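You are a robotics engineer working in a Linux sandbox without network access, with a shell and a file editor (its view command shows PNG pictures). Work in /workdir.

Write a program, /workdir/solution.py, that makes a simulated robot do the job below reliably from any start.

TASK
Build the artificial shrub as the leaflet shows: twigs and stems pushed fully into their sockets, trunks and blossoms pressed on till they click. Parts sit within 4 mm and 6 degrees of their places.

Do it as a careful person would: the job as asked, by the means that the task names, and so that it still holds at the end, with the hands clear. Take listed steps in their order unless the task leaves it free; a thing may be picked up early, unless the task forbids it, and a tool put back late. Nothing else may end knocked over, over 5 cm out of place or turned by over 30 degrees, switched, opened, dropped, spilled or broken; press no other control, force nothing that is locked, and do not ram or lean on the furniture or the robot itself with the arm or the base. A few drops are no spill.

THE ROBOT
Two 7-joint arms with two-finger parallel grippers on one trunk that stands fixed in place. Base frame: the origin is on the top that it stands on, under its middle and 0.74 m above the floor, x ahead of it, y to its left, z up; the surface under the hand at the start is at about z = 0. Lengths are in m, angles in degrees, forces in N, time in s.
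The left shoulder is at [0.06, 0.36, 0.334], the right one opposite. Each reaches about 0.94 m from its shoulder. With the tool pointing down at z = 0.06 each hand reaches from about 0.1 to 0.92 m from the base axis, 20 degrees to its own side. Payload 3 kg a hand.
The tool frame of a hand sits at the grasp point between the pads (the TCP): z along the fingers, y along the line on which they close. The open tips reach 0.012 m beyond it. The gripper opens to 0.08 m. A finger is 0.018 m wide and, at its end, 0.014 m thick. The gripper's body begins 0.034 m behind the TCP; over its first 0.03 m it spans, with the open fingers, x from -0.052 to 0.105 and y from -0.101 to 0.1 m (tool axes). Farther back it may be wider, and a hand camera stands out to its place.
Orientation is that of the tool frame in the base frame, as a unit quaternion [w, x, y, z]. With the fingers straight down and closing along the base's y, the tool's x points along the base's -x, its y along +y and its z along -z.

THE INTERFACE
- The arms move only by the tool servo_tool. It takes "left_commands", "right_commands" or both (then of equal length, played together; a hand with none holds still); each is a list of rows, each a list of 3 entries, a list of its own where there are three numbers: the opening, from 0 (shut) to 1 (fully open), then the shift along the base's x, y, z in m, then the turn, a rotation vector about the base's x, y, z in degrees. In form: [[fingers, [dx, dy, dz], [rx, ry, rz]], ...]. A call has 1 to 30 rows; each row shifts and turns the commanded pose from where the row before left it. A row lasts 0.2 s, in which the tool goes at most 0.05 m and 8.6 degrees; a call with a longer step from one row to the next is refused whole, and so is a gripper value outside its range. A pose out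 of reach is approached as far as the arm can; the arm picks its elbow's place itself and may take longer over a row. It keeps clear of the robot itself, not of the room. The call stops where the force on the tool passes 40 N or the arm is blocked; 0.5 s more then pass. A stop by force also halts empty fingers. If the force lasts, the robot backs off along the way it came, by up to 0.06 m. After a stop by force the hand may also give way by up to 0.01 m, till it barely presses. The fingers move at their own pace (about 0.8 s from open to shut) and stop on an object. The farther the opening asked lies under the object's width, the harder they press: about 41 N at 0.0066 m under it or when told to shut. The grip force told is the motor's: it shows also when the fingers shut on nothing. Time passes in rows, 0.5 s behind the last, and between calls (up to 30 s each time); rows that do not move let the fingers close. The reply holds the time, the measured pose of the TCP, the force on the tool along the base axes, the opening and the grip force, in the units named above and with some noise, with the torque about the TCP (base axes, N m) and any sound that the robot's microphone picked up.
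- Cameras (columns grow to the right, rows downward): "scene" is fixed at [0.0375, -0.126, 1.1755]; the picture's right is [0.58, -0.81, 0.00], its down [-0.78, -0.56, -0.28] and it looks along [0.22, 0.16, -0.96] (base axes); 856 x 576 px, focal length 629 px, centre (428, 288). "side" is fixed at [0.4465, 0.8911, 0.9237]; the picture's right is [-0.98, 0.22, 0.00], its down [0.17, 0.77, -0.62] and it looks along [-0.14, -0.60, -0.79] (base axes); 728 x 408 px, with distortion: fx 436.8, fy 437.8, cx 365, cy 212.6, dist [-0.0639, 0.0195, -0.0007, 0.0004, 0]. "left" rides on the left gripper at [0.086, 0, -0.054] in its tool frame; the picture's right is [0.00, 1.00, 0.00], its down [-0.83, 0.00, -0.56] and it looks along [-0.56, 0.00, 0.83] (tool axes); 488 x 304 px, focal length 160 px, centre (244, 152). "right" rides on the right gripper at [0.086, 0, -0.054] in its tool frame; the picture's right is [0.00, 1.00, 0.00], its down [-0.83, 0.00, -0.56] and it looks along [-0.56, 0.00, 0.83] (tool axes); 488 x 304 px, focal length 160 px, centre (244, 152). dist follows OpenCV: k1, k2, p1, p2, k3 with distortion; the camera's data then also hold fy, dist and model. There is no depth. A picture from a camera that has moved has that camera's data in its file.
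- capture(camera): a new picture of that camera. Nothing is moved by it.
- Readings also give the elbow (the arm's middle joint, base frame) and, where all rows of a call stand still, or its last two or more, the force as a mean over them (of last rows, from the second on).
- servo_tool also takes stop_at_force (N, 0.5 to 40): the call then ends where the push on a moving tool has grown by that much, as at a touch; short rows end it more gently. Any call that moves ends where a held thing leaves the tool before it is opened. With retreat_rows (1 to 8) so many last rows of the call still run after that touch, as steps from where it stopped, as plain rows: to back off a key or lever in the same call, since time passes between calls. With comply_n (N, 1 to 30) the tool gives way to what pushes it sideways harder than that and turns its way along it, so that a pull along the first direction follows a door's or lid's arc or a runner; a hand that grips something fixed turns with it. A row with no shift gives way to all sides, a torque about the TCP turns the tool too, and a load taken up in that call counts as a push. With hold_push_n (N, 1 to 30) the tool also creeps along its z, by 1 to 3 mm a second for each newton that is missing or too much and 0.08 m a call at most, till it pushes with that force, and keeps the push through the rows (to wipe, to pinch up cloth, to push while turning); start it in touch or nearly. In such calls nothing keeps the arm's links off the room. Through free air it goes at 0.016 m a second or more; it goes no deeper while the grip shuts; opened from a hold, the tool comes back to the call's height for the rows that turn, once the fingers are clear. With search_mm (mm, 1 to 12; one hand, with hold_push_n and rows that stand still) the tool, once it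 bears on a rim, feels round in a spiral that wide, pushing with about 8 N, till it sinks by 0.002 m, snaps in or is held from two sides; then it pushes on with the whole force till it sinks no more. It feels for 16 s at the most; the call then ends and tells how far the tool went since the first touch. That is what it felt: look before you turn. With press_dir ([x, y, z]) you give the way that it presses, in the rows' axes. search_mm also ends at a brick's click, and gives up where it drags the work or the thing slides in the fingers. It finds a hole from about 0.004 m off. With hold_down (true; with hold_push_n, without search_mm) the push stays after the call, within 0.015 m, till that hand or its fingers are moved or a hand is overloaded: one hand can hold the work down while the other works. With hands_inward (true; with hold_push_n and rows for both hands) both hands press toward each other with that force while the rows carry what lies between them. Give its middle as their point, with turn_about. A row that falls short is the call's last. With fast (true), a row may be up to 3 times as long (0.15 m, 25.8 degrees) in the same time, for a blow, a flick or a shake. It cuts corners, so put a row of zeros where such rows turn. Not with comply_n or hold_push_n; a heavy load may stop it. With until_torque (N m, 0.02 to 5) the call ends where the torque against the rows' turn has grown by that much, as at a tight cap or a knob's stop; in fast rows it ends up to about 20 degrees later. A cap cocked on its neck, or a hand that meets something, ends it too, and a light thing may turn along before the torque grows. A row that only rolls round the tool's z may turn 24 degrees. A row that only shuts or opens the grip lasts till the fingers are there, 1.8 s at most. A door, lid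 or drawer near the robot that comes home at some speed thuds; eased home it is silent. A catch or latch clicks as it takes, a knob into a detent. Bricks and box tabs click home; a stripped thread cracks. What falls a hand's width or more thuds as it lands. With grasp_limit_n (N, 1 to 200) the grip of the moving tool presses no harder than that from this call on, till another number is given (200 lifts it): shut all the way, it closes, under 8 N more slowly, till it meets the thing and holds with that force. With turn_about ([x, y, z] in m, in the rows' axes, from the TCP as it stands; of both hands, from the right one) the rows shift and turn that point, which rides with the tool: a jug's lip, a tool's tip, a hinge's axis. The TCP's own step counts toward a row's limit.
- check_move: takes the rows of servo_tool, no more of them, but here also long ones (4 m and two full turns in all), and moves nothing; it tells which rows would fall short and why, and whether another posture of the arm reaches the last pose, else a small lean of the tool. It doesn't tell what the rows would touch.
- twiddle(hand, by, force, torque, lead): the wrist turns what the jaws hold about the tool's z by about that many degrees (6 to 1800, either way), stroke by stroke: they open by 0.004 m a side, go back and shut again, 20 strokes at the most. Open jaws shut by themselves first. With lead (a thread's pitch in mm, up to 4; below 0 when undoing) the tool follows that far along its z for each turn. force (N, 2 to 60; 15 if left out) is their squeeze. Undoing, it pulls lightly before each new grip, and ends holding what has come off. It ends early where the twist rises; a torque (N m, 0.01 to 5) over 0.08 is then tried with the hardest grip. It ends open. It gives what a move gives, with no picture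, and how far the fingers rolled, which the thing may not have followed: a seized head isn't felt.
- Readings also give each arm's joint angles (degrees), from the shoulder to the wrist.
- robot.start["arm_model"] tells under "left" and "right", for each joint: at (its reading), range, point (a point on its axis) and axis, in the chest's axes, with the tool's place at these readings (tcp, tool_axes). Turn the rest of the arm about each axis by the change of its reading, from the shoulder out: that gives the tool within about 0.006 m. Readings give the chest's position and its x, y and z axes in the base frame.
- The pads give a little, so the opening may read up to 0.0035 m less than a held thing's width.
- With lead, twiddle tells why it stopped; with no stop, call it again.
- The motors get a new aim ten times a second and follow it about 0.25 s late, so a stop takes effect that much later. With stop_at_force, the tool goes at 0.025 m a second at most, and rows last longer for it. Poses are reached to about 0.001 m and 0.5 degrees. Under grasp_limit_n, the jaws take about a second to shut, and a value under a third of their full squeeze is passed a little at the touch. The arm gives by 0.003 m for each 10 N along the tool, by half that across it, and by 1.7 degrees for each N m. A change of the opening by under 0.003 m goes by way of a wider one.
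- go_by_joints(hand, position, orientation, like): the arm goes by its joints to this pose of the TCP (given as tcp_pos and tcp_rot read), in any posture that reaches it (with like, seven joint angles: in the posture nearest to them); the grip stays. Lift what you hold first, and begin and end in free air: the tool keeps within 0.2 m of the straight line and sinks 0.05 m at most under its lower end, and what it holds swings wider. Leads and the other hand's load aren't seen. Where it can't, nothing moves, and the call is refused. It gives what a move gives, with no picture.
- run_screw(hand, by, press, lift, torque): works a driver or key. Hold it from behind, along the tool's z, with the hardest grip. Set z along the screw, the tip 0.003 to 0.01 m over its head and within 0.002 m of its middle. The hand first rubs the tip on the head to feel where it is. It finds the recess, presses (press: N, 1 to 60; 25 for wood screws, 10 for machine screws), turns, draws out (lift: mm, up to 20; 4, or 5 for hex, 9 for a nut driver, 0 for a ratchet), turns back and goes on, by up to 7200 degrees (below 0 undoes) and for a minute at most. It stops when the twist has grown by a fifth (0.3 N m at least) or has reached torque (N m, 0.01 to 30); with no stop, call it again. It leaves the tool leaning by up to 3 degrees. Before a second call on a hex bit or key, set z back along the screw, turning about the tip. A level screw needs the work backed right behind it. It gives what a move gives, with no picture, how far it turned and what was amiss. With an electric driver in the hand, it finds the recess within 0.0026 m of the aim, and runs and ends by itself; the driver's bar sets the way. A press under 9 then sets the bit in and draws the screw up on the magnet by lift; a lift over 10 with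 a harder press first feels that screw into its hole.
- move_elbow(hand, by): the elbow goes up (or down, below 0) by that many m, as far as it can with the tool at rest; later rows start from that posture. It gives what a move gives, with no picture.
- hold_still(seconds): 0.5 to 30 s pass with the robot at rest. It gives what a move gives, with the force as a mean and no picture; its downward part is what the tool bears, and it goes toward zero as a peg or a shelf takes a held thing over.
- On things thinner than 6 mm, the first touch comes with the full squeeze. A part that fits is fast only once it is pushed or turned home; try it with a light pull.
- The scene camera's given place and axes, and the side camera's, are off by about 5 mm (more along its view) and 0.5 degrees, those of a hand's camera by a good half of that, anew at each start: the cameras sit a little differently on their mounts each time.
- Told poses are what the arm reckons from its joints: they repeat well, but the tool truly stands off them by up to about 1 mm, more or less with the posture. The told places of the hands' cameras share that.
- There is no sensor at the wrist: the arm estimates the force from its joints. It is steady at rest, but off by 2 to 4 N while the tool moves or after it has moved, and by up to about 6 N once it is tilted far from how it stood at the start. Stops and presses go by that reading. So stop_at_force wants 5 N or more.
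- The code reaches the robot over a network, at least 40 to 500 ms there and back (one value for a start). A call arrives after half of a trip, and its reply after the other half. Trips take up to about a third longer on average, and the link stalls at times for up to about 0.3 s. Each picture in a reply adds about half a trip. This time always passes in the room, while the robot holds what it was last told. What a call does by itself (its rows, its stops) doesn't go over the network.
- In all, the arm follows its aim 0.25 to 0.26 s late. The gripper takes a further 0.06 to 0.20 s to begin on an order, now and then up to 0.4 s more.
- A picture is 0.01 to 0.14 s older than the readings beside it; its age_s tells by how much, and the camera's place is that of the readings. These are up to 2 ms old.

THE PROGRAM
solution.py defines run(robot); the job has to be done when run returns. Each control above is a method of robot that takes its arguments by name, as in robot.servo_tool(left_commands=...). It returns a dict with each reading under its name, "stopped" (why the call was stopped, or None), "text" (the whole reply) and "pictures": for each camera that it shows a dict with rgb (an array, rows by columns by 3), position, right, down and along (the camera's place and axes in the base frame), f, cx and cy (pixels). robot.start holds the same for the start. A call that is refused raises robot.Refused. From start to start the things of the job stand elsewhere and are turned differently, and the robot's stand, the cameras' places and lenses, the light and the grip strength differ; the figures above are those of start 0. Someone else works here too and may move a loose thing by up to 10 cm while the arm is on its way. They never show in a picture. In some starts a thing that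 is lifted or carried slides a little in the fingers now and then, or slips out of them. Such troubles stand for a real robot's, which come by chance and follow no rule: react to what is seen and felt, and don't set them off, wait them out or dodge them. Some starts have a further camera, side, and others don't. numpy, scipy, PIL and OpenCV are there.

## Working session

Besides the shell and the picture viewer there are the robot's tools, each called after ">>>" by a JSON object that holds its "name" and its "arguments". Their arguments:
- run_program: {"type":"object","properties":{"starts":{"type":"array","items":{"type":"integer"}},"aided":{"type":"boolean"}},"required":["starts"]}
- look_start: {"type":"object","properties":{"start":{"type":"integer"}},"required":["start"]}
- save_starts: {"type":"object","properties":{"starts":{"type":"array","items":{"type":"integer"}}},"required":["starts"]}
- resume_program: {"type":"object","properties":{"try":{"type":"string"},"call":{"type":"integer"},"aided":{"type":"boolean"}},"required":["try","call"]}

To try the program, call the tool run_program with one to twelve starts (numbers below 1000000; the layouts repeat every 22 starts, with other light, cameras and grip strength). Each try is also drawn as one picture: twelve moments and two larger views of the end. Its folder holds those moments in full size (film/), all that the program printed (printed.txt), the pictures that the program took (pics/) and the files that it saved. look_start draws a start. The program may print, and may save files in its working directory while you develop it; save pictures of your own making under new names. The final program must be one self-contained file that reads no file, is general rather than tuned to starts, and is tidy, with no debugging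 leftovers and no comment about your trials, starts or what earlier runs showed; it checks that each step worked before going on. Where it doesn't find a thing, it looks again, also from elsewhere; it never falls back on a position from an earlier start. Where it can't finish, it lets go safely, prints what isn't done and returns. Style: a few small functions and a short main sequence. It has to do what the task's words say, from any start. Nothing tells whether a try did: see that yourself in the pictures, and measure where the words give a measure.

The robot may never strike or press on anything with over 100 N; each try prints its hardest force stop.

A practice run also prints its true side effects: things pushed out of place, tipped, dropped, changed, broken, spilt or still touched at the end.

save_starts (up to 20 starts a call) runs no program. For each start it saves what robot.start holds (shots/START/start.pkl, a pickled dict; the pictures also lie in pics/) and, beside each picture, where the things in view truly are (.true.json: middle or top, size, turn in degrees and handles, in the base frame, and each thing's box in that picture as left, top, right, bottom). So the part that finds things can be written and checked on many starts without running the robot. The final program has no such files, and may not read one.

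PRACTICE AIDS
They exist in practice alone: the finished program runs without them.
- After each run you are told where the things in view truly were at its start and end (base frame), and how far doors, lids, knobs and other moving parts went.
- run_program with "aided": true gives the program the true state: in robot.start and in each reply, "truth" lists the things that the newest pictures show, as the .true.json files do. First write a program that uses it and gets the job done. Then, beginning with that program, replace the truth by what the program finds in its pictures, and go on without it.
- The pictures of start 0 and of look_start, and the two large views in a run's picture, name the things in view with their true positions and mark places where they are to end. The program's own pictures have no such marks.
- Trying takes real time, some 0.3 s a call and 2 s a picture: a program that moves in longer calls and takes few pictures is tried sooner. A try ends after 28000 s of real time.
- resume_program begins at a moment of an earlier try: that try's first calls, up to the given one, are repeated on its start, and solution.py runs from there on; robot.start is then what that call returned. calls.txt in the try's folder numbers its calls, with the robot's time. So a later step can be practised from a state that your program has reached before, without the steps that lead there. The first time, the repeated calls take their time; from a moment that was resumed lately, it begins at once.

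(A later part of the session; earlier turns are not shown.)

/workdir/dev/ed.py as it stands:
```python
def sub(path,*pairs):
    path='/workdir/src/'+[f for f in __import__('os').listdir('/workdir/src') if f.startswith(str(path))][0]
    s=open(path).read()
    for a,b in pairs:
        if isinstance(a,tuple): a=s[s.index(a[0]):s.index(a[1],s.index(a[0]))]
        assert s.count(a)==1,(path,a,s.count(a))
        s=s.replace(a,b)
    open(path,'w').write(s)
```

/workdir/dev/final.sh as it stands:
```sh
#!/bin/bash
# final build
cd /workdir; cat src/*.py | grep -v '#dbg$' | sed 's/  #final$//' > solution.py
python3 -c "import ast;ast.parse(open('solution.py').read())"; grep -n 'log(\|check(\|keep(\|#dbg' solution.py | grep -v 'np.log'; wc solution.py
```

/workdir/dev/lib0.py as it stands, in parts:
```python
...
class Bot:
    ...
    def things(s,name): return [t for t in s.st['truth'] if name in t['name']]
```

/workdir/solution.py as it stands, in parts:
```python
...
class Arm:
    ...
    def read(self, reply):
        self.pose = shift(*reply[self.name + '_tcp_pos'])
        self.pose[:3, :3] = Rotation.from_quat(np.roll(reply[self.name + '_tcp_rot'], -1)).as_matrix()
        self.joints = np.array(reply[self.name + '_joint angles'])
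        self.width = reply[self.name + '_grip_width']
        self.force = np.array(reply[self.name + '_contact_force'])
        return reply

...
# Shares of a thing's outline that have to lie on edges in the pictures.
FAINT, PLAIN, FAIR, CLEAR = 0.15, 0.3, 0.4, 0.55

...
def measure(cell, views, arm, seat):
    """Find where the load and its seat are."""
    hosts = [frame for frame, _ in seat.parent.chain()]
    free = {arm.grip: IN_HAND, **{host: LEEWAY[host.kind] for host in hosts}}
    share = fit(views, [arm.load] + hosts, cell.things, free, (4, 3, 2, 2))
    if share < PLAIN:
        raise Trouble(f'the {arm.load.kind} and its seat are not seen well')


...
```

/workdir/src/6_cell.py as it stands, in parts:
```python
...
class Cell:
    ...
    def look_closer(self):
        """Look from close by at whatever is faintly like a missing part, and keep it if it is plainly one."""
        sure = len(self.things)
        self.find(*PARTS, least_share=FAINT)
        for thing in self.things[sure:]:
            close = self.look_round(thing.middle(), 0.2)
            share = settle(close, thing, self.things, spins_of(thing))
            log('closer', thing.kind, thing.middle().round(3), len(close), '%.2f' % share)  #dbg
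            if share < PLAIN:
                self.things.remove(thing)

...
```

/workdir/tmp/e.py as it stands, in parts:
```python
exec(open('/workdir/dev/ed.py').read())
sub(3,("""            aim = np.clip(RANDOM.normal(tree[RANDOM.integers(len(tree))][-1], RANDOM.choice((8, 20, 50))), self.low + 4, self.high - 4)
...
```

```bash
cd /workdir; grep -B14 'Setback: the left arm was stopped' runs/087_start150/log.txt | cut -c1-260; awk '$1>=570 && $1<=586' runs/087_start150/moves.txt | cut -c1-220; grep -h 'reply.*stopped' runs/0[78]*/log.txt | grep -v 'as much as was asked' | cut -c1-200 | awk '{$1="";$2="";print}' | sort | uniq -c | sort -rn | head -20
```

```text
 844 #546     settle twig [0.25 0.48 0.12 0.49 0.49 0.49 0.48]
 844 #546 WITHHELD twig [ 0.555 -0.019  0.038]
 844 #546    confirm twig [0.09 0.26 0.1  0.08 0.13 0.12 0.12 0.13 0.1  0.07 0.06]
 844 #546     settle twig [0.25 0.49 0.11 0.49 0.48 0.48 0.48]
 900 #564     settle twig [0.58]
 900 #564 closer twig [ 0.554 -0.018  0.037] 6 0.58
 900 #564 CHECKPOINT 8 call 564
 900 #564 PICK twig [0.492 0.037 0.003] left tilt -105 h 31 cost 0.5 None
 914 #573     settle twig [0.64]
 917 #576     settle twig [0.55 0.55 0.55 0.55 0.55]
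 919 #577   width 0.011 F [0.8 1.7 1.2]
 921 #580     settle twig [0.51 0.51 0.51 0.51 0.51]
 921 #580   in hand [ 0.1 -0.5 -0.2  0.1 -0.3 -0.1] 0.52 -> 0.51
 924 #581       reply go_by_joints heard: thud | stopped (left hand): the held thing left the tool; the commanded pose is now the measured one
 924 #581 Setback: the left arm was stopped.
570 go_by_joints left [69.8, 24.1, -32.1, 126.5, 94.2, 32.9, 55.2] [-77.0, -20.1, -2.4, 115.0, -0.8, 85.2, 0.9] [0.5146, -0.0141, 0.1335] [0.1382, -0.7996, 0.5011] 0.032 0.0424
571 go_by_joints left [78.8, 28.4, -40.3, 129.1, 107.4, 31.7, 63.2] [-77.0, -20.1, -2.4, 115.0, -0.8, 85.2, 0.9] [0.5075, 0.0088, 0.1074] [0.1382, -0.7996, 0.5011] 0.032 0.0424
572 go_by_joints left [79.8, 33.0, -39.4, 131.7, 130.7, 27.7, 63.1] [-77.0, -20.0, -2.4, 115.0, -0.8, 85.2, 0.9] [0.4924, 0.0462, 0.0617] [0.1382, -0.7996, 0.5011] 0.032 0.0424
574 servo_tool ['left_commands'] [79.4, 36.0, -38.6, 129.6, 132.9, 28.0, 62.8] [-77.0, -20.1, -2.4, 115.0, -0.8, 85.2, 1.0] [0.4974, 0.0391, 0.0498] [0.1383, -0.7995, 0.5011] 0.032 0.0424
575 servo_tool ['left_commands'] [77.0, 43.1, -35.9, 123.3, 134.9, 29.0, 64.0] [-77.0, -20.1, -2.4, 115.0, -0.8, 85.2, 1.0] [0.5122, 0.0196, 0.0182] [0.1382, -0.7996, 0.5011] 0.032 0.0424
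577 servo_tool ['left_commands'] [77.1, 43.1, -35.9, 123.4, 135.0, 29.0, 63.9] [-77.0, -20.0, -2.4, 115.0, -0.8, 85.2, 0.9] [0.5122, 0.0196, 0.0182] [0.1382, -0.7996, 0.5011] 0.011 0.0424
578 servo_tool ['left_commands'] [78.2, 41.5, -37.1, 124.2, 133.3, 28.4, 65.5] [-77.0, -20.0, -2.4, 115.0, -0.8, 85.2, 1.0] [0.5128, 0.0196, 0.0304] [0.1383, -0.7996, 0.5011] 0.011 0.0424
579 servo_tool ['left_commands'] [80.2, 30.8, -39.7, 132.4, 130.4, 25.8, 62.9] [-77.0, -20.0, -2.4, 115.0, -0.8, 85.2, 0.9] [0.4912, 0.0466, 0.0738] [0.1382, -0.7996, 0.5011] 0.011 0.0424
581 go_by_joints left [66.5, -3.2, -51.4, 136.0, 129.0, 18.2, 90.3] [-77.0, -20.1, -2.4, 115.0, -0.8, 85.2, 1.0] [0.6014, 0.2262, 0.2806] [0.1385, -0.7995, 0.5011] 0.0 0.0424
582 servo_tool ['left_commands'] [66.5, -3.2, -51.4, 136.0, 129.0, 18.2, 90.3] [-77.0, -20.1, -2.4, 115.0, -0.8, 85.2, 1.0] [0.6014, 0.226, 0.2806] [0.1384, -0.7995, 0.5011] 0.0 0.0424
583 servo_tool ['left_commands'] [66.5, -3.2, -51.4, 136.0, 129.0, 18.2, 90.3] [-77.0, -20.1, -2.4, 115.0, -0.8, 85.2, 1.0] [0.6014, 0.226, 0.2806] [0.1386, -0.7994, 0.5011] 0.02 0.0424
584 go_by_joints left [-20.6, -13.4, -21.3, 123.5, 51.4, 58.1, 36.1] [-76.9, -20.1, -2.4, 115.0, -0.8, 85.2, 1.0] [0.5274, 0.6516, 0.4673] [0.1387, -0.7993, 0.5011] 0.02 0.0424
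585 go_by_joints left [-77.4, -20.1, -2.2, 115.0, -0.8, 85.0, 0.6] [-76.9, -20.1, -2.4, 115.0, -0.8, 85.2, 1.0] [0.1369, 0.8005, 0.5011] [0.1387, -0.7993, 0.5012] 0.02 0.0424
586 go_by_joints left [-81.6, -15.8, 64.7, 114.4, 26.2, 75.8, 66.8] [-76.9, -20.1, -2.4, 115.0, -0.8, 85.2, 1.0] [0.5824, 0.4228, 0.4043] [0.1385, -0.7994, 0.501] 0.02 0.0424
      2   reply servo_tool stops so far: 1, the hardest at 40 N | stopped in row 9 (right hand): the force on the tool passed its limit at 40 N (the readings are from after the stop); the comman
      2   reply servo_tool stops so far: 1, the hardest at 40 N | stopped in row 9 (left hand): the force on the tool passed its limit at 40 N (the readings are from after the stop); the command
      2   reply servo_tool stops so far: 1, the hardest at 40 N | stopped in row 1 (left hand): the force on the tool passed its limit at 40 N (the readings are from after the stop); the command
      2   reply servo_tool stopped in row 3 (right hand): the held thing left the tool; the commanded pose is now the measured one
      2   reply servo_tool stopped in row 1 (left hand): the held thing left the tool; the commanded pose is now the measured one
      2   reply go_by_joints stopped (right hand): the held thing left the tool; the commanded pose is now the measured one
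      2   reply go_by_joints stopped (left hand): the held thing left the tool; the commanded pose is now the measured one
      2   reply go_by_joints heard: thud | stopped (left hand): the held thing left the tool; the commanded pose is now the measured one
      1   reply servo_tool the right wrist leant on something, up to 15 N | hardest press of base, trunk or arm so far: 41 N | stops so far: 2 | stopped in row 8 (right hand): the arm was blocke
      1   reply servo_tool the right wrist leant on something, up to 11 N | stops so far: 1 | stopped in row 9 (right hand): the arm was blocked; the commanded pose is now the measured one
      1   reply servo_tool the right forearm leant on something, up to 49 N | hardest press of base, trunk or arm so far: 41 N | stops so far: 1 | stopped in row 8 (right hand): the arm was bloc
      1   reply servo_tool stops so far: 6, the hardest at 51 N | stopped in row 2 (right hand): the force on the tool passed its limit at 40 N (the readings are from after the stop); the comman
      1   reply servo_tool stops so far: 5, the hardest at 51 N | stopped in row 1 (left hand): the force on the tool passed its limit at 48 N (the readings are from after the stop); the command
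      1   reply servo_tool stops so far: 4, the hardest at 51 N | stopped in row 4 (left hand): the force on the tool passed its limit at 51 N (the readings are from after the stop); the command
      1   reply servo_tool stops so far: 3, the hardest at 45 N | stopped in row 4 (left hand): the force on the tool passed its limit at 40 N (the readings are from after the stop); the command
      1   reply servo_tool stops so far: 2, the hardest at 45 N | stopped in row 2 (left hand): the force on the tool passed its limit at 41 N (the readings are from after the stop); the command
      1   reply servo_tool stops so far: 2, the hardest at 40 N | stopped in row 1 (left hand): the force on the tool passed its limit at 40 N (the readings are from after the stop); the command
      1   reply servo_tool stops so far: 1, the hardest at 45 N | stopped in row 1 (right hand): the force on the tool passed its limit at 45 N (the readings are from after the stop); the comman
      1   reply servo_tool stops so far: 1, the hardest at 42 N | stopped in row 9 (left hand): the force on the tool passed its limit at 42 N (the readings are from after the stop); the command
      1   reply servo_tool stops so far: 1, the hardest at 42 N | stopped in row 8 (left hand): the force on the tool passed its limit at 42 N (the readings are from after the stop); the command
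```

```bash
cd /workdir; python - <<'E'
exec(open('/workdir/dev/ed.py').read())
sub(4,("FAINT, PLAIN, FAIR, CLEAR = 0.15,","FAINT, PLAIN, FAIR, CLEAR = 0.1,"))
sub(6,('''            if share < PLAIN:
                self.things.remove(thing)
''','''            if share < FAIR:
                self.things.remove(thing)
'''),("and keep it if it is plainly one.","and keep it if it proves to be one."))
E
bash dev/final.sh; diff old/solution_085.py solution.py; mkdir -p old/src_l; cp src/*.py old/src_l/; cp solution.py old/solution_088.py
```

```text
 1726 11042 89940 solution.py
622c622
< FAINT, PLAIN, FAIR, CLEAR = 0.15, 0.3, 0.4, 0.55
---
> FAINT, PLAIN, FAIR, CLEAR = 0.1, 0.3, 0.4, 0.55
667c667
<         """How much each pixel looks like this colour, judged against the grey of the table."""
---
>         """How much each pixel looks like this colour, judged against the grey of the table. Red is the first to burn out."""
671,672c671,674
<             warm = ramp(np.minimum(u, -v), 0.04, 0.13)
<             green, pink, brown = ramp(-u - 0.35 * v, 0.08, 0.24), ramp(u + v, 0.2, 0.45), warm * ramp(u - 0.2 * light, 0.16, 0.27)
---
>             is_burnt = red + self.arm.grey[0] > np.log(250)
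>             warm = ramp(np.minimum(u + is_burnt, -v), 0.04, 0.13)
>             green, pink = ramp(-u - is_burnt - 0.35 * v, 0.08, 0.24), ramp(u + v, 0.2, 0.45)
>             brown = warm * ramp(u - 0.2 * light, 0.16, 0.27)
839c841
< USUAL_SCORE = {'planter': 0.75, 'twig': 0.42, 'ring': 0.75, 'stem': 0.45, 'blossom': 0.7, 'twig block': 0.75,
---
> USUAL_SCORE = {'planter': 0.75, 'twig': 0.42, 'ring': 0.75, 'stem': 0.45, 'blossom': 0.7, 'twig block': 0.65,
981c983
<                 thing, share = Thing(kind, poses[0]), score > 0.6 * USUAL_SCORE[kind]
---
>                 thing, share = Thing(kind, poses[0]), score / USUAL_SCORE[kind]
1163a1166,1180
>     def has_spare(self, kind):
>         """Whether more parts of a kind lie about than are missing."""
>         kinds = [kind] + self.missing([kind])
>         return len(Volume(self.views, self.things).pick_out(kinds, FAIR)) == len(kinds)
> 
>     def look_closer(self):
>         """Look from close by at whatever is faintly like a missing part, and keep it if it proves to be one."""
>         sure = len(self.things)
>         self.find(*PARTS, least_share=FAINT)
>         for thing in self.things[sure:]:
>             close = self.look_round(thing.middle(), 0.2)
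>             share = settle(close, thing, self.things, spins_of(thing))
>             if share < FAIR:
>                 self.things.remove(thing)
> 
1171,1172c1188,1189
<             elif share < PLAIN and thing in self.things and (strays := Volume(self.views, self.things).pick_out([thing.kind], FAIR)):
<                 self.things = [other for other in self.things if other not in thing.with_riders(self.things)] + strays
---
>             elif share < PLAIN and thing in self.things and self.has_spare(thing.kind):
>                 self.things = [other for other in self.things if other not in thing.with_riders(self.things)]
1187a1205
>         self.look_closer()
1684c1702
<             if setbacks < 2 and (missing := cell.missing([*PARTS, 'leaflet'])):
---
>             if setbacks < 2 and (missing := cell.missing(STOCK)):
```

>>> {"name": "run_program", "arguments": {"starts": [155,156,157,158,159,160,161,162,163,164,165,166]}}

```text
start 155: the program ran to its end; ended at 962 s after 604 calls; force stops 0; side effects: none; picture: runs/088_start155/film.png
truly, at the start (base frame, m): green moss ring middle [0.411, -0.361, 0.008], turned -75.0 degrees; leafy twig middle [0.51, 0.523, 0.076], turned 26.0 degrees; leafy twig middle [0.214, 0.491, 0.076], turned -180.0 degrees; leafy twig middle [0.41, 0.397, 0.076], turned -13.0 degrees; leafy twig middle [0.369, 0.233, 0.086], turned -44.0 degrees; flower stem middle [0.251, -0.184, 0.045], turned 26.0 degrees; flower stem middle [0.247, -0.024, 0.045], turned -174.0 degrees; flower stem middle [0.403, -0.184, 0.045], turned -176.0 degrees; long lower trunk middle [0.155, 0.214, 0.053], turned -130.0 degrees; short upper trunk middle [0.149, 0.075, 0.04], turned 23.0 degrees; pink camellia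 blossom middle [0.155, -0.216, 0.015], turned -131.0 degrees; pink camellia blossom middle [0.456, 0.061, 0.015], turned 101.0 degrees; pink camellia blossom middle [0.31, -0.294, 0.015], turned 2.0 degrees; leaflet middle [0.613, -0.264, 0.133], turned -89.0 degrees; leaflet middle [0.896, 0.45, 0.133], turned 90.0 degrees; twig block middle [0.368, 0.371, 0.013], turned -89.0 degrees
truly, at the end (base frame, m): green moss ring middle [0.32, 0.1, 0.074], turned -20.0 degrees; leafy twig middle [0.32, 0.014, 0.136], turned -147.0 degrees; leafy twig middle [0.397, 0.099, 0.179], turned -84.0 degrees; leafy twig middle [0.243, 0.1, 0.179], turned 111.0 degrees; leafy twig middle [0.32, 0.186, 0.136], turned -65.0 degrees; flower stem middle [0.32, 0.149, 0.214], turned 94.0 degrees; flower stem middle [0.32, 0.1, 0.253], turned -150.0 degrees; flower stem middle [0.32, 0.051, 0.214], turned -176.0 degrees; long lower trunk middle [0.32, 0.1, 0.111], turned -90.0 degrees; short upper trunk middle [0.32, 0.1, 0.188], turned -90.0 degrees; pink camellia blossom middle [0.321, 0.188, 0.246], turned -149.0 degrees; pink camellia blossom middle [0.32, 0.1, 0.303], turned 113.0 degrees; pink camellia blossom middle [0.319, 0.012, 0.246], turned 5.0 degrees
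The shrub is built.

start 156: the program ran to its end; ended at 834 s after 634 calls; force stops 0; side effects: none; picture: runs/088_start156/film.png
truly, at the start (base frame, m): green moss ring middle [0.399, -0.625, 0.008], turned 55.0 degrees; leafy twig middle [0.49, 0.353, 0.076], turned 171.0 degrees; leafy twig middle [0.505, 0.184, 0.076], turned -153.0 degrees; leafy twig middle [0.36, 0.063, 0.086], turned -45.0 degrees; leafy twig middle [0.469, -0.101, 0.076], turned 96.0 degrees; flower stem middle [0.442, -0.505, 0.045], turned -177.0 degrees; flower stem middle [0.146, -0.214, 0.045], turned 34.0 degrees; flower stem middle [0.203, -0.399, 0.045], turned -44.0 degrees; long lower trunk middle [0.12, 0.163, 0.053], turned -130.0 degrees; short upper trunk middle [0.152, -0.119, 0.04], turned -33.0 degrees; pink camellia blossom middle [0.157, -0.027, 0.015], turned -27.0 degrees; pink camellia blossom middle [0.449, -0.408, 0.015], turned 6.0 degrees; pink camellia blossom middle [0.222, -0.579, 0.015], turned 19.0 degrees; leaflet middle [0.599, -0.435, 0.133], turned -89.0 degrees; stem block middle [0.36, -0.39, 0.013], turned -90.0 degrees; weighted white planter middle [0.32, -0.15, 0.04], turned -90.0 degrees
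truly, at the end (base frame, m): green moss ring middle [0.32, -0.15, 0.074], turned 178.0 degrees; leafy twig middle [0.397, -0.15, 0.179], turned 107.0 degrees; leafy twig middle [0.243, -0.151, 0.179], turned -68.0 degrees; leafy twig middle [0.32, -0.064, 0.136], turned -16.0 degrees; leafy twig middle [0.321, -0.236, 0.136], turned 33.0 degrees; flower stem middle [0.319, -0.199, 0.214], turned -151.0 degrees; flower stem middle [0.321, -0.101, 0.214], turned -137.0 degrees; flower stem middle [0.32, -0.15, 0.253], turned 0.0 degrees; long lower trunk middle [0.32, -0.15, 0.111], turned -90.0 degrees; short upper trunk middle [0.32, -0.15, 0.188], turned 89.0 degrees; pink camellia blossom middle [0.322, -0.062, 0.246], turned 107.0 degrees; pink camellia blossom middle [0.319, -0.238, 0.246], turned -4.0 degrees; pink camellia blossom middle [0.32, -0.15, 0.303], turned 133.0 degrees
The shrub is built.

start 157: the program ran to its end; ended at 1016 s after 704 calls; force stops 0; side effects: none; picture: runs/088_start157/film.png
truly, at the start (base frame, m): green moss ring middle [0.275, -0.426, 0.008], turned 79.0 degrees; leafy twig middle [0.377, 0.462, 0.076], turned -50.0 degrees; leafy twig middle [0.352, 0.246, 0.086], turned -51.0 degrees; leafy twig middle [0.462, 0.122, 0.076], turned -90.0 degrees; leafy twig middle [0.144, 0.024, 0.076], turned 60.0 degrees; flower stem middle [0.267, -0.255, 0.045], turned 129.0 degrees; flower stem middle [0.073, -0.206, 0.045], turned -151.0 degrees; flower stem middle [0.368, -0.452, 0.045], turned 173.0 degrees; long lower trunk middle [0.073, 0.218, 0.053], turned -115.0 degrees; short upper trunk middle [0.44, -0.012, 0.04], turned 26.0 degrees; pink camellia blossom middle [0.464, -0.127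, 0.015], turned -38.0 degrees; pink camellia blossom middle [0.175, -0.142, 0.015], turned 171.0 degrees; pink camellia blossom middle [0.197, -0.532, 0.015], turned 74.0 degrees; stem block middle [0.386, -0.32, 0.013], turned -104.0 degrees; leaflet middle [0.599, -0.411, 0.133], turned -98.0 degrees; weighted white planter middle [0.32, -0.05, 0.04], turned -90.0 degrees
truly, at the end (base frame, m): green moss ring middle [0.32, -0.051, 0.074], turned 153.0 degrees; leafy twig middle [0.243, -0.049, 0.179], turned -132.0 degrees; leafy twig middle [0.32, 0.036, 0.136], turned -5.0 degrees; leafy twig middle [0.319, -0.136, 0.136], turned -115.0 degrees; leafy twig middle [0.397, -0.052, 0.179], turned 48.0 degrees; flower stem middle [0.32, -0.099, 0.214], turned -7.0 degrees; flower stem middle [0.32, -0.05, 0.253], turned -103.0 degrees; flower stem middle [0.32, -0.001, 0.214], turned 91.0 degrees; long lower trunk middle [0.32, -0.05, 0.111], turned -91.0 degrees; short upper trunk middle [0.32, -0.05, 0.188], turned -90.0 degrees; pink camellia blossom middle [0.321, -0.138, 0.246], turned -20.0 degrees; pink camellia blossom middle [0.32, 0.038, 0.246], turned -176.0 degrees; pink camellia blossom middle [0.32, -0.05, 0.303], turned -133.0 degrees
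The shrub is built.

start 158: the program ran to its end; ended at 1293 s after 842 calls; force stops 0; side effects: none; picture: runs/088_start158/film.png
truly, at the start (base frame, m): green moss ring middle [0.271, -0.426, 0.008], turned -88.0 degrees; leafy twig middle [0.432, 0.435, 0.076], turned 174.0 degrees; leafy twig middle [0.169, 0.009, 0.076], turned 123.0 degrees; leafy twig middle [0.392, 0.241, 0.076], turned 163.0 degrees; leafy twig middle [0.485, -0.039, 0.076], turned -132.0 degrees; flower stem middle [0.242, -0.298, 0.045], turned 21.0 degrees; flower stem middle [0.451, -0.206, 0.045], turned -173.0 degrees; flower stem middle [0.376, -0.53, 0.045], turned 64.0 degrees; long lower trunk middle [0.098, 0.194, 0.053], turned -162.0 degrees; short upper trunk middle [0.269, 0.342, 0.04], turned -130.0 degrees; pink camellia blossom middle [0.162, -0.165, 0.015], turned -21.0 degrees; pink camellia blossom middle [0.188, -0.451, 0.015], turned 169.0 degrees; pink camellia blossom middle [0.454, -0.378, 0.015], turned -106.0 degrees; leaflet middle [0.618, -0.39, 0.133], turned -89.0 degrees; stem block middle [0.36, -0.29, 0.013], turned -90.0 degrees; weighted white planter middle [0.32, -0.05, 0.04], turned -90.0 degrees
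truly, at the end (base frame, m): green moss ring middle [0.321, -0.05, 0.074], turned -150.0 degrees; leafy twig middle [0.397, -0.05, 0.179], turned 144.0 degrees; leafy twig middle [0.243, -0.049, 0.179], turned 68.0 degrees; leafy twig middle [0.32, 0.036, 0.136], turned -175.0 degrees; leafy twig middle [0.32, -0.136, 0.136], turned -115.0 degrees; flower stem middle [0.32, -0.05, 0.253], turned 44.0 degrees; flower stem middle [0.32, -0.001, 0.214], turned 174.0 degrees; flower stem middle [0.32, -0.099, 0.214], turned 158.0 degrees; long lower trunk middle [0.32, -0.05, 0.111], turned -90.0 degrees; short upper trunk middle [0.32, -0.05, 0.188], turned -90.0 degrees; pink camellia blossom middle [0.321, -0.138, 0.246], turned -26.0 degrees; pink camellia blossom middle [0.32, -0.05, 0.303], turned -43.0 degrees; pink camellia blossom middle [0.319, 0.038, 0.246], turned -77.0 degrees
Setback: the stem is not where it was.
Setback: the fingers did not close on the stem as they should.
Setback: the blossom has slid in the fingers.
The shrub is built.

start 159: the program ran to its end; ended at 1119 s after 689 calls; force stops 0; side effects: none; picture: runs/088_start159/film.png
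truly, at the start (base frame, m): green moss ring middle [0.277, -0.307, 0.008], turned -89.0 degrees; leafy twig middle [0.415, 0.569, 0.076], turned 68.0 degrees; leafy twig middle [0.369, 0.363, 0.086], turned -46.0 degrees; leafy twig middle [0.475, 0.239, 0.076], turned -164.0 degrees; leafy twig middle [0.257, 0.505, 0.076], turned -69.0 degrees; flower stem middle [0.491, 0.012, 0.045], turned 15.0 degrees; flower stem middle [0.131, -0.13, 0.045], turned 177.0 degrees; flower stem middle [0.394, -0.31, 0.045], turned -150.0 degrees; long lower trunk middle [0.176, 0.23, 0.053], turned -152.0 degrees; short upper trunk middle [0.142, 0.046, 0.04], turned -143.0 degrees; pink camellia blossom middle [0.166, -0.252, 0.015], turned -59.0 degrees; pink camellia blossom middle [0.246, -0.067, 0.015], turned 114.0 degrees; pink camellia blossom middle [0.449, -0.13, 0.015], turned 89.0 degrees; leaflet middle [0.622, -0.275, 0.133], turned -89.0 degrees; stem block middle [0.364, -0.181, 0.013], turned -90.0 degrees; leaflet middle [0.896, 0.4, 0.133], turned 90.0 degrees
truly, at the end (base frame, m): green moss ring middle [0.321, 0.05, 0.074], turned -95.0 degrees; leafy twig middle [0.32, -0.036, 0.136], turned -65.0 degrees; leafy twig middle [0.243, 0.05, 0.179], turned 97.0 degrees; leafy twig middle [0.32, 0.136, 0.136], turned -16.0 degrees; leafy twig middle [0.397, 0.05, 0.179], turned 90.0 degrees; flower stem middle [0.321, 0.099, 0.214], turned -8.0 degrees; flower stem middle [0.32, 0.001, 0.214], turned -170.0 degrees; flower stem middle [0.32, 0.05, 0.253], turned -135.0 degrees; long lower trunk middle [0.32, 0.05, 0.111], turned -90.0 degrees; short upper trunk middle [0.32, 0.05, 0.188], turned 89.0 degrees; pink camellia blossom middle [0.32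, 0.05, 0.303], turned -28.0 degrees; pink camellia blossom middle [0.32, -0.038, 0.246], turned 173.0 degrees; pink camellia blossom middle [0.321, 0.138, 0.246], turned 111.0 degrees
Setback: the blossom has slid in the fingers.
The shrub is built.

start 160: the program ran to its end; ended at 984 s after 732 calls; force stops 0; side effects: none; picture: runs/088_start160/film.png
truly, at the start (base frame, m): green moss ring middle [0.119, -0.598, 0.008], turned -28.0 degrees; leafy twig middle [0.38, 0.307, 0.076], turned -42.0 degrees; leafy twig middle [0.462, 0.18, 0.086], turned -29.0 degrees; leafy twig middle [0.488, 0.092, 0.086], turned -29.0 degrees; leafy twig middle [0.513, 0.003, 0.086], turned -29.0 degrees; flower stem middle [0.43, -0.345, 0.045], turned 88.0 degrees; flower stem middle [0.378, -0.515, 0.017], turned 137.0 degrees; flower stem middle [0.242, -0.551, 0.045], turned 20.0 degrees; long lower trunk middle [0.232, 0.259, 0.053], turned -177.0 degrees; short upper trunk middle [0.167, 0.057, 0.04], turned -93.0 degrees; pink camellia blossom middle [0.166, -0.178, 0.015], turned -169.0 degrees; pink camellia blossom middle [0.438, -0.232, 0.015], turned -150.0 degrees; pink camellia blossom middle [0.218, -0.299, 0.015], turned -178.0 degrees; stem block middle [0.35, -0.373, 0.013], turned -93.0 degrees; leaflet middle [0.604, -0.44, 0.133], turned -87.0 degrees; weighted white planter middle [0.32, -0.15, 0.04], turned -90.0 degrees
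truly, at the end (base frame, m): green moss ring middle [0.32, -0.15, 0.074], turned 90.0 degrees; leafy twig middle [0.397, -0.151, 0.179], turned -92.0 degrees; leafy twig middle [0.32, -0.064, 0.136], turned -5.0 degrees; leafy twig middle [0.319, -0.236, 0.136], turned -148.0 degrees; leafy twig middle [0.243, -0.15, 0.179], turned -69.0 degrees; flower stem middle [0.32, -0.15, 0.253], turned 166.0 degrees; flower stem middle [0.319, -0.199, 0.214], turned -174.0 degrees; flower stem middle [0.321, -0.101, 0.214], turned -165.0 degrees; long lower trunk middle [0.32, -0.15, 0.111], turned -91.0 degrees; short upper trunk middle [0.32, -0.15, 0.188], turned -91.0 degrees; pink camellia blossom middle [0.321, -0.062, 0.246], turned 21.0 degrees; pink camellia blossom middle [0.32, -0.15, 0.303], turned -110.0 degrees; pink camellia blossom middle [0.318, -0.238, 0.246], turned 166.0 degrees
Setback: the blossom is not where it was.
Setback: the blossom has slid in the fingers.
The shrub is built.

start 161: the program ran to its end; ended at 1087 s after 656 calls; force stops 0; side effects: none; picture: runs/088_start161/film.png
truly, at the start (base frame, m): green moss ring middle [0.443, -0.117, 0.008], turned 105.0 degrees; leafy twig middle [0.536, 0.578, 0.076], turned -173.0 degrees; leafy twig middle [0.357, 0.456, 0.086], turned -52.0 degrees; leafy twig middle [0.459, 0.092, 0.076], turned 161.0 degrees; leafy twig middle [0.119, 0.139, 0.076], turned -28.0 degrees; flower stem middle [0.255, -0.119, 0.045], turned 156.0 degrees; flower stem middle [0.447, -0.02, 0.045], turned 104.0 degrees; flower stem middle [0.39, -0.303, 0.045], turned 100.0 degrees; long lower trunk middle [0.115, 0.491, 0.033], turned -40.0 degrees; short upper trunk middle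 [0.444, 0.203, 0.04], turned -66.0 degrees; pink camellia blossom middle [0.16, -0.254, 0.015], turned 45.0 degrees; pink camellia blossom middle [0.458, -0.214, 0.015], turned -90.0 degrees; pink camellia blossom middle [0.16, 0.036, 0.015], turned 98.0 degrees; leaflet middle [0.619, -0.202, 0.133], turned -92.0 degrees; twig block middle [0.351, 0.411, 0.013], turned -97.0 degrees
truly, at the end (base frame, m): green moss ring middle [0.32, 0.15, 0.074], turned 104.0 degrees; leafy twig middle [0.32, 0.236, 0.136], turned 164.0 degrees; leafy twig middle [0.397, 0.151, 0.179], turned 19.0 degrees; leafy twig middle [0.243, 0.149, 0.179], turned -93.0 degrees; leafy twig middle [0.321, 0.064, 0.136], turned -163.0 degrees; flower stem middle [0.32, 0.199, 0.214], turned -23.0 degrees; flower stem middle [0.32, 0.15, 0.253], turned 136.0 degrees; flower stem middle [0.32, 0.101, 0.214], turned 90.0 degrees; long lower trunk middle [0.32, 0.15, 0.111], turned -90.0 degrees; short upper trunk middle [0.32, 0.15, 0.188], turned -90.0 degrees; pink camellia blossom middle [0.32, 0.15, 0.303], turned 70.0 degrees; pink camellia blossom middle [0.32, 0.238, 0.246], turned 44.0 degrees; pink camellia blossom middle [0.32, 0.062, 0.246], turned -28.0 degrees
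The shrub is built.

start 162: the program ran to its end; ended at 1092 s after 710 calls; force stops 0; side effects: none; picture: runs/088_start162/film.png
truly, at the start (base frame, m): green moss ring middle [0.215, -0.073, 0.008], turned 131.0 degrees; leafy twig middle [0.219, 0.634, 0.076], turned -56.0 degrees; leafy twig middle [0.555, 0.515, 0.076], turned -59.0 degrees; leafy twig middle [0.458, 0.092, 0.076], turned 172.0 degrees; leafy twig middle [0.386, 0.338, 0.076], turned 11.0 degrees; flower stem middle [0.298, 0.021, 0.045], turned 81.0 degrees; flower stem middle [0.361, -0.334, 0.045], turned -148.0 degrees; flower stem middle [0.416, -0.044, 0.045], turned -4.0 degrees; long lower trunk middle [0.129, 0.491, 0.053], turned 152.0 degrees; short upper trunk middle [0.152, 0.074, 0.04], turned -121.0 degrees; pink camellia blossom middle [0.173, 0.179, 0.015], turned -56.0 degrees; pink camellia blossom middle [0.136, -0.251, 0.015], turned -134.0 degrees; pink camellia blossom middle [0.179, -0.173, 0.015], turned -85.0 degrees; weighted white planter middle [0.32, 0.15, 0.04], turned -90.0 degrees; leaflet middle [0.604, -0.195, 0.133], turned -89.0 degrees; twig block middle [0.345, 0.431, 0.013], turned -96.0 degrees
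truly, at the end (base frame, m): green moss ring middle [0.32, 0.15, 0.074], turned -148.0 degrees; leafy twig middle [0.32, 0.064, 0.137], turned -1.0 degrees; leafy twig middle [0.32, 0.236, 0.136], turned -115.0 degrees; leafy twig middle [0.243, 0.151, 0.179], turned -161.0 degrees; leafy twig middle [0.397, 0.149, 0.179], turned 69.0 degrees; flower stem middle [0.32, 0.199, 0.214], turned 107.0 degrees; flower stem middle [0.32, 0.15, 0.253], turned -75.0 degrees; flower stem middle [0.32, 0.101, 0.214], turned -34.0 degrees; long lower trunk middle [0.32, 0.15, 0.111], turned 90.0 degrees; short upper trunk middle [0.32, 0.15, 0.188], turned -90.0 degrees; pink camellia blossom middle [0.319, 0.238, 0.246], turned -145.0 degrees; pink camellia blossom middle [0.32, 0.15, 0.303], turned -129.0 degrees; pink camellia blossom middle [0.32, 0.062, 0.246], turned -84.0 degrees
Setback: the left arm fell short.
The shrub is built.

start 163: the program ran to its end; ended at 1180 s after 765 calls; force stops 0; side effects: none; picture: runs/088_start163/film.png
truly, at the start (base frame, m): green moss ring middle [0.453, -0.29, 0.008], turned 10.0 degrees; leafy twig middle [0.385, 0.488, 0.076], turned -146.0 degrees; leafy twig middle [0.551, 0.251, 0.076], turned 120.0 degrees; leafy twig middle [0.46, -0.06, 0.076], turned -94.0 degrees; leafy twig middle [0.37, 0.082, 0.086], turned -45.0 degrees; flower stem middle [0.212, -0.21, 0.045], turned -11.0 degrees; flower stem middle [0.356, -0.298, 0.055], turned -49.0 degrees; flower stem middle [0.135, -0.486, 0.045], turned 144.0 degrees; long lower trunk middle [0.257, 0.343, 0.053], turned -108.0 degrees; short upper trunk middle [0.144, 0.195, 0.04], turned 59.0 degrees; pink camellia blossom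 middle [0.166, 0.033, 0.015], turned 161.0 degrees; pink camellia blossom middle [0.165, -0.074, 0.015], turned -27.0 degrees; pink camellia blossom middle [0.452, -0.418, 0.015], turned 45.0 degrees; leaflet middle [0.607, -0.362, 0.133], turned -88.0 degrees; stem block middle [0.356, -0.298, 0.013], turned -94.0 degrees; leaflet middle [0.896, 0.3, 0.133], turned 90.0 degrees
truly, at the end (base frame, m): green moss ring middle [0.32, -0.05, 0.074], turned 38.0 degrees; leafy twig middle [0.397, -0.05, 0.179], turned -161.0 degrees; leafy twig middle [0.243, -0.05, 0.179], turned 49.0 degrees; leafy twig middle [0.32, 0.036, 0.136], turned -5.0 degrees; leafy twig middle [0.321, -0.136, 0.136], turned -147.0 degrees; flower stem middle [0.32, -0.001, 0.214], turned -92.0 degrees; flower stem middle [0.32, -0.099, 0.214], turned -26.0 degrees; flower stem middle [0.32, -0.05, 0.253], turned -180.0 degrees; long lower trunk middle [0.32, -0.05, 0.111], turned -90.0 degrees; short upper trunk middle [0.32, -0.05, 0.188], turned 90.0 degrees; pink camellia blossom middle [0.32, -0.05, 0.303], turned -151.0 degrees; pink camellia blossom middle [0.32, -0.138, 0.246], turned 85.0 degrees; pink camellia blossom middle [0.32, 0.038, 0.246], turned 46.0 degrees
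Setback: the blossom is not where it was.
The shrub is built.

start 164: the program ran to its end; ended at 783 s after 608 calls; force stops 0; side effects: none; picture: runs/088_start164/film.png
truly, at the start (base frame, m): green moss ring middle [0.208, -0.268, 0.008], turned 175.0 degrees; leafy twig middle [0.34, 0.342, 0.076], turned -133.0 degrees; leafy twig middle [0.517, 0.391, 0.076], turned 105.0 degrees; leafy twig middle [0.473, 0.24, 0.086], turned -41.0 degrees; leafy twig middle [0.479, 0.148, 0.086], turned -41.0 degrees; flower stem middle [0.238, -0.361, 0.045], turned -178.0 degrees; flower stem middle [0.497, -0.008, 0.045], turned -104.0 degrees; flower stem middle [0.129, -0.129, 0.045], turned -110.0 degrees; long lower trunk middle [0.179, 0.127, 0.053], turned -79.0 degrees; short upper trunk middle [0.137, 0.235, 0.04], turned 14.0 degrees; pink camellia blossom middle [0.255, -0.099, 0.015], turned 110.0 degrees; pink camellia blossom middle [0.177, -0.023, 0.015], turned -69.0 degrees; pink camellia blossom middle [0.406, -0.379, 0.015], turned -149.0 degrees; leaflet middle [0.614, -0.304, 0.133], turned -91.0 degrees; stem block middle [0.36, -0.19, 0.013], turned -90.0 degrees; twig block middle [0.47, 0.286, 0.013], turned -86.0 degrees
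truly, at the end (base frame, m): green moss ring middle [0.32, 0.05, 0.074], turned 38.0 degrees; leafy twig middle [0.397, 0.049, 0.179], turned -175.0 degrees; leafy twig middle [0.32, 0.136, 0.136], turned 16.0 degrees; leafy twig middle [0.243, 0.05, 0.179], turned 97.0 degrees; leafy twig middle [0.32, -0.036, 0.136], turned -147.0 degrees; flower stem middle [0.32, 0.05, 0.253], turned -149.0 degrees; flower stem middle [0.32, 0.099, 0.214], turned -72.0 degrees; flower stem middle [0.32, 0.001, 0.214], turned -87.0 degrees; long lower trunk middle [0.32, 0.05, 0.111], turned -90.0 degrees; short upper trunk middle [0.32, 0.05, 0.188], turned -90.0 degrees; pink camellia blossom middle [0.32, 0.05, 0.303], turned 139.0 degrees; pink camellia blossom middle [0.32, -0.038, 0.246], turned -96.0 degrees; pink camellia blossom middle [0.319, 0.138, 0.246], turned 129.0 degrees
The shrub is built.

start 165: the program ran to its end; ended at 939 s after 685 calls; force stops 0; side effects: none; picture: runs/088_start165/film.png
truly, at the start (base frame, m): green moss ring middle [0.164, -0.252, 0.008], turned -154.0 degrees; leafy twig middle [0.573, 0.459, 0.076], turned -165.0 degrees; leafy twig middle [0.14, 0.154, 0.076], turned -55.0 degrees; leafy twig middle [0.509, 0.275, 0.076], turned 2.0 degrees; leafy twig middle [0.33, 0.58, 0.076], turned -12.0 degrees; flower stem middle [0.296, 0.005, 0.045], turned -163.0 degrees; flower stem middle [0.346, -0.305, 0.045], turned -31.0 degrees; flower stem middle [0.421, -0.161, 0.055], turned -51.0 degrees; long lower trunk middle [0.177, 0.526, 0.053], turned -33.0 degrees; short upper trunk middle [0.317, 0.423, 0.04], turned 95.0 degrees; pink camellia blossom middle [0.038, -0.091, 0.015], turned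 -14.0 degrees; pink camellia blossom middle [0.209, -0.09, 0.015], turned -130.0 degrees; pink camellia blossom middle [0.179, 0.001, 0.015], turned -24.0 degrees; leaflet middle [0.583, -0.253, 0.133], turned -89.0 degrees; twig block middle [0.37, 0.42, 0.013], turned -90.0 degrees; stem block middle [0.431, -0.074, 0.013], turned -96.0 degrees
truly, at the end (base frame, m): green moss ring middle [0.322, 0.15, 0.074], turned -169.0 degrees; leafy twig middle [0.32, 0.236, 0.136], turned -65.0 degrees; leafy twig middle [0.321, 0.064, 0.136], turned -147.0 degrees; leafy twig middle [0.243, 0.15, 0.179], turned 83.0 degrees; leafy twig middle [0.397, 0.15, 0.179], turned -89.0 degrees; flower stem middle [0.32, 0.199, 0.214], turned -89.0 degrees; flower stem middle [0.32, 0.101, 0.214], turned -22.0 degrees; flower stem middle [0.32, 0.15, 0.253], turned -90.0 degrees; long lower trunk middle [0.32, 0.15, 0.111], turned -90.0 degrees; short upper trunk middle [0.32, 0.15, 0.188], turned 90.0 degrees; pink camellia blossom middle [0.32, 0.15, 0.303], turned 69.0 degrees; pink camellia blossom middle [0.32, 0.238, 0.246], turned -22.0 degrees; pink camellia blossom middle [0.321, 0.062, 0.246], turned 171.0 degrees
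Setback: the ring is not where it was.
The shrub is built.

start 166: the program ran to its end; ended at 868 s after 678 calls; force stops 0; side effects: none; picture: runs/088_start166/film.png
truly, at the start (base frame, m): green moss ring middle [0.325, -0.46, 0.008], turned 90.0 degrees; leafy twig middle [0.221, 0.408, 0.076], turned -25.0 degrees; leafy twig middle [0.435, 0.28, 0.076], turned 47.0 degrees; leafy twig middle [0.407, 0.113, 0.076], turned 97.0 degrees; leafy twig middle [0.49, -0.005, 0.076], turned -162.0 degrees; flower stem middle [0.123, -0.093, 0.045], turned -99.0 degrees; flower stem middle [0.227, -0.364, 0.045], turned -179.0 degrees; flower stem middle [0.398, -0.282, 0.045], turned 153.0 degrees; long lower trunk middle [0.094, 0.212, 0.053], turned -60.0 degrees; short upper trunk middle [0.186, 0.149, 0.04], turned 89.0 degrees; pink camellia blossom middle [0.249, -0.199, 0.015], turned 132.0 degrees; pink camellia blossom middle [0.068, -0.174, 0.015], turned 8.0 degrees; pink camellia blossom middle [0.167, -0.18, 0.015], turned 82.0 degrees; leaflet middle [0.592, -0.379, 0.133], turned -93.0 degrees; weighted white planter middle [0.32, -0.05, 0.04], turned -90.0 degrees; stem block middle [0.353, -0.279, 0.013], turned -85.0 degrees
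truly, at the end (base frame, m): green moss ring middle [0.32, -0.049, 0.074], turned 171.0 degrees; leafy twig middle [0.397, -0.051, 0.179], turned 19.0 degrees; leafy twig middle [0.243, -0.049, 0.179], turned 49.0 degrees; leafy twig middle [0.32, 0.036, 0.136], turned 175.0 degrees; leafy twig middle [0.32, -0.136, 0.136], turned 65.0 degrees; flower stem middle [0.32, -0.001, 0.214], turned 35.0 degrees; flower stem middle [0.32, -0.05, 0.253], turned -120.0 degrees; flower stem middle [0.319, -0.099, 0.214], turned 157.0 degrees; long lower trunk middle [0.32, -0.05, 0.111], turned -90.0 degrees; short upper trunk middle [0.32, -0.05, 0.188], turned 90.0 degrees; pink camellia blossom middle [0.32, 0.038, 0.246], turned -76.0 degrees; pink camellia blossom middle [0.319, -0.138, 0.246], turned 28.0 degrees; pink camellia blossom middle [0.32, -0.05, 0.303], turned 133.0 degrees
The shrub is built.
```

View /workdir/runs/088_start162/film.png

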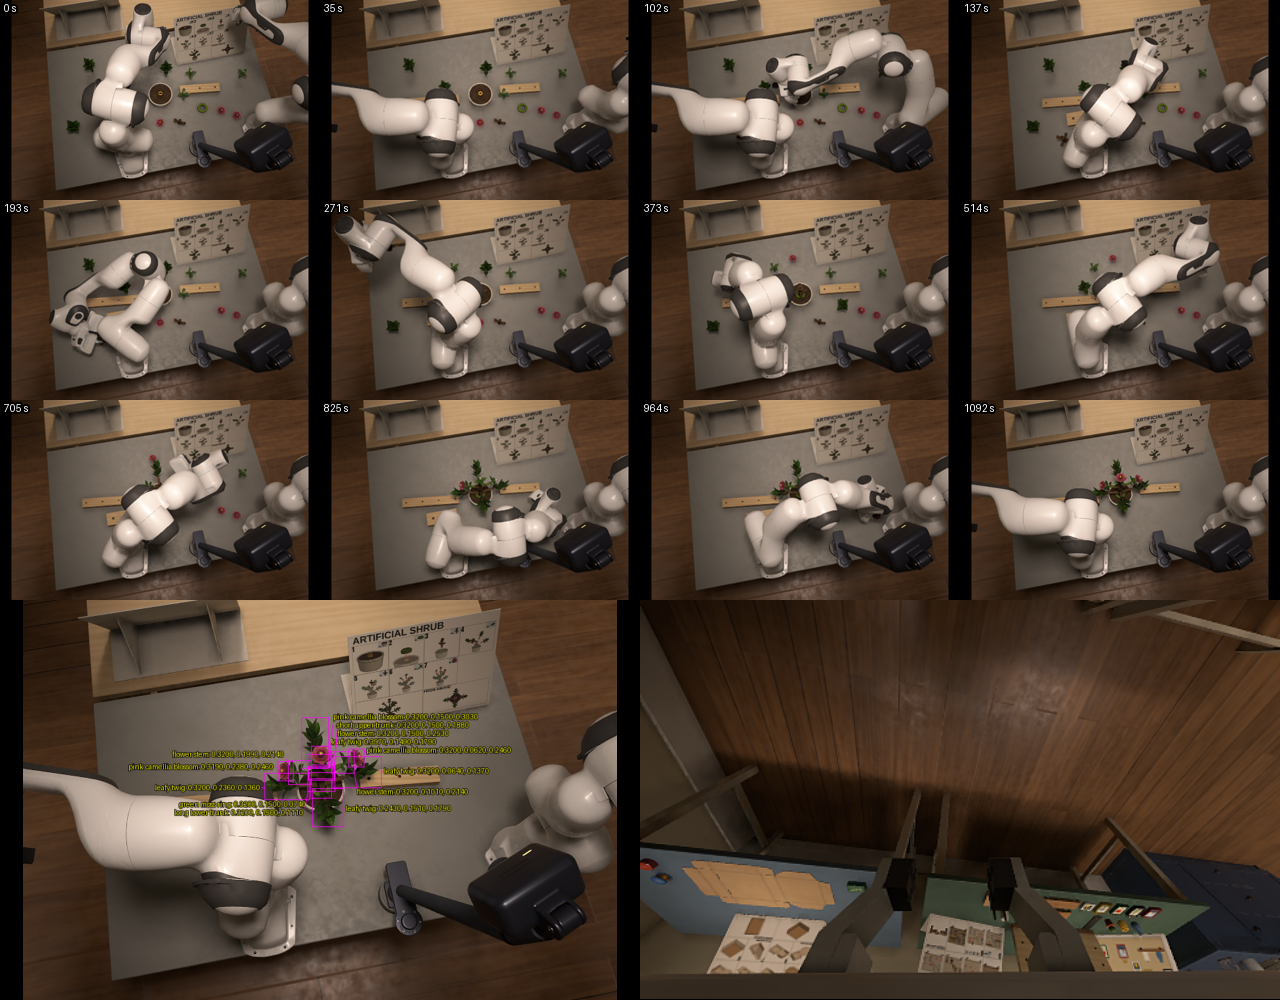

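```bash
cd /workdir; cat dev/pic.py; for r in 162 158; do echo == $r; awk '{printf "%s%s", (NR>1 && $2-p>14)?"\n["$1" @"$2"] ":"", ($4=="capture"?"C":$4=="servo_tool"?"s":"g"); p=$2}' runs/088_start$r/calls.txt; echo; done
```

```text
# python3 dev/pic.py RUN cols scale calls... -> tmp/a.png : the program's pictures by call number
import sys,glob,cv2,numpy as np
exec(open('/workdir/dev/mont.py').read())
run=sys.argv[1]; caps=[l.split()[0] for l in open(f'/workdir/runs/{run}/calls.txt') if 'capture' in l]
F=sorted((f for f in glob.glob(f'/workdir/runs/{run}/pics/*.png') if '/000_' not in f),key=lambda f:int(f.split('/')[-1].split('_')[0]))
caps=caps[-len(F):]; ims=[]
for c in sys.argv[4:]:
    f=F[caps.index(c)]; im=(255*(cv2.imread(f)/255.)**.6).astype(np.uint8); s=float(sys.argv[3])
    im=cv2.resize(im,None,fx=s,fy=s,interpolation=cv2.INTER_CUBIC); cv2.putText(im,c+' '+f[-9:-4],(2,14),0,.5,(0,255,255),1); ims.append(im)
mont(ims,int(sys.argv[2]),'/workdir/tmp/a.png')
== 162
ssggggCgCgCgCgCgCgCgCggCggCgCgCgCggCgCggC
[42 @90.0] gggCggCgCggggggCggCgggCsggCssCsssCggggCsCsCsssssssssssssCsggggCssCsssCggggCsCsCssssCssssCsssssssssssssssCsgggCssCsssCggsssssCggsggggCssCsssCgggsssssCsgggCssCsssCgggsssssCgggsgCssCsssCgggCsCsCsssssssssssssssssCggsggCssCsssCgggCsCsCsssssssssssssssCgggggsgggCssCsssCgggCsCsCssssssssssssssssCsgggggCssCsssCgggCsCsCssssssssssssssssCggsgggCssCsssCggggCsCsCsssssssssssCgggsggCssCsssCgggCsCsCssssssssssssssssCsggCssCsssCggCsCsCssssssssssssssssCsggCssCsssCggCsCsCsssssssssssssssCsgggCssCsssCgggCsCsCsssssssssCsggggCssCsssCggCsCsCssssssssCsggCsssgggggggCggCggCggCggCgCgCgCggCgCgCgCgCggCgCggC
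[623 @949.4] ggsgggCssCsssCgggCsCsCsssssCssssCsssssssssCggggCgCggCggCgCgCggCggCggCgCggCgCggCgCgCggC
[709 @1089.6] gg
== 158
ssgggCgCgCgCgCgCgCgCggCggCgCgCgCggCgCggC
[41 @82.6] gCggCgCgggggCggCgCsgggggggggCssCsssCgggggggggCsCsCsssssssssssssCgggsggggCssCsssCgggCsCsCsssssssssssssssCsggCssCsssCggsssssCsggCssCsssCgsssssCgggsgggggCssCsssCggggsssssCgggsgggCssCsssCgggCsCsCsssssssssssssssssCsggCssCsssCggggggsCsCsCssssssssssssssssCggggsggCssCsssCggggCsCsCsssssssssssssssCsggggCssCsssCggCsCsCssssssssssssssssCgggsgggCssCsssCggCsCsCssssssssssssCggsgggggCggggggCgCgCgCggCgCgCgCggCgCgCgCgCgCgCgC
[450 @688.7] ggsgggggCssCsssCggggsssssCsgggggCssCsssgggggCgCgCgCggCgCgCgCggCgCgCgCgCgCgCgC
[527 @831.0] ggsgggCssCsssCgggCsCsCsssssssssssssssCggggsgCssCsssCggCsCsCsssssssssssssssCggsggggCssCsssCgggCsCsCsssssssssssssssCsggCssCsssCgggCsCsCsssssssssCggggsggCssCsssCgggCsCsCssssssssCsgggggCssCsssCgggCsgggsssssCgggggCggCggCgCgCgCgCgCggCgCgCgCgCgCgCgC
[769 @1177.6] sgggCssCsssCggCsCsCssssssssCggggCgCgCgCgCgCgCgCggCgCgCgCgCgCggCgC
[834 @1291.1] gg
```

```bash
cd /workdir; awk '$1>=405 && $1<=495 && $4=="capture"{printf "%s ",$1}' runs/088_start158/calls.txt; echo; python3 dev/pic.py 088_start158 4 1 $(awk '(($1>=405 && $1<=412)||($1>=450 && $1<=492)) && $4=="capture"{printf "%s ",$1}' runs/088_start158/calls.txt)
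```

```text
410 417 419 421 423 426 428 430 432 435 437 439 441 443 445 447 449 458 461 465 475 482 485 494 
```

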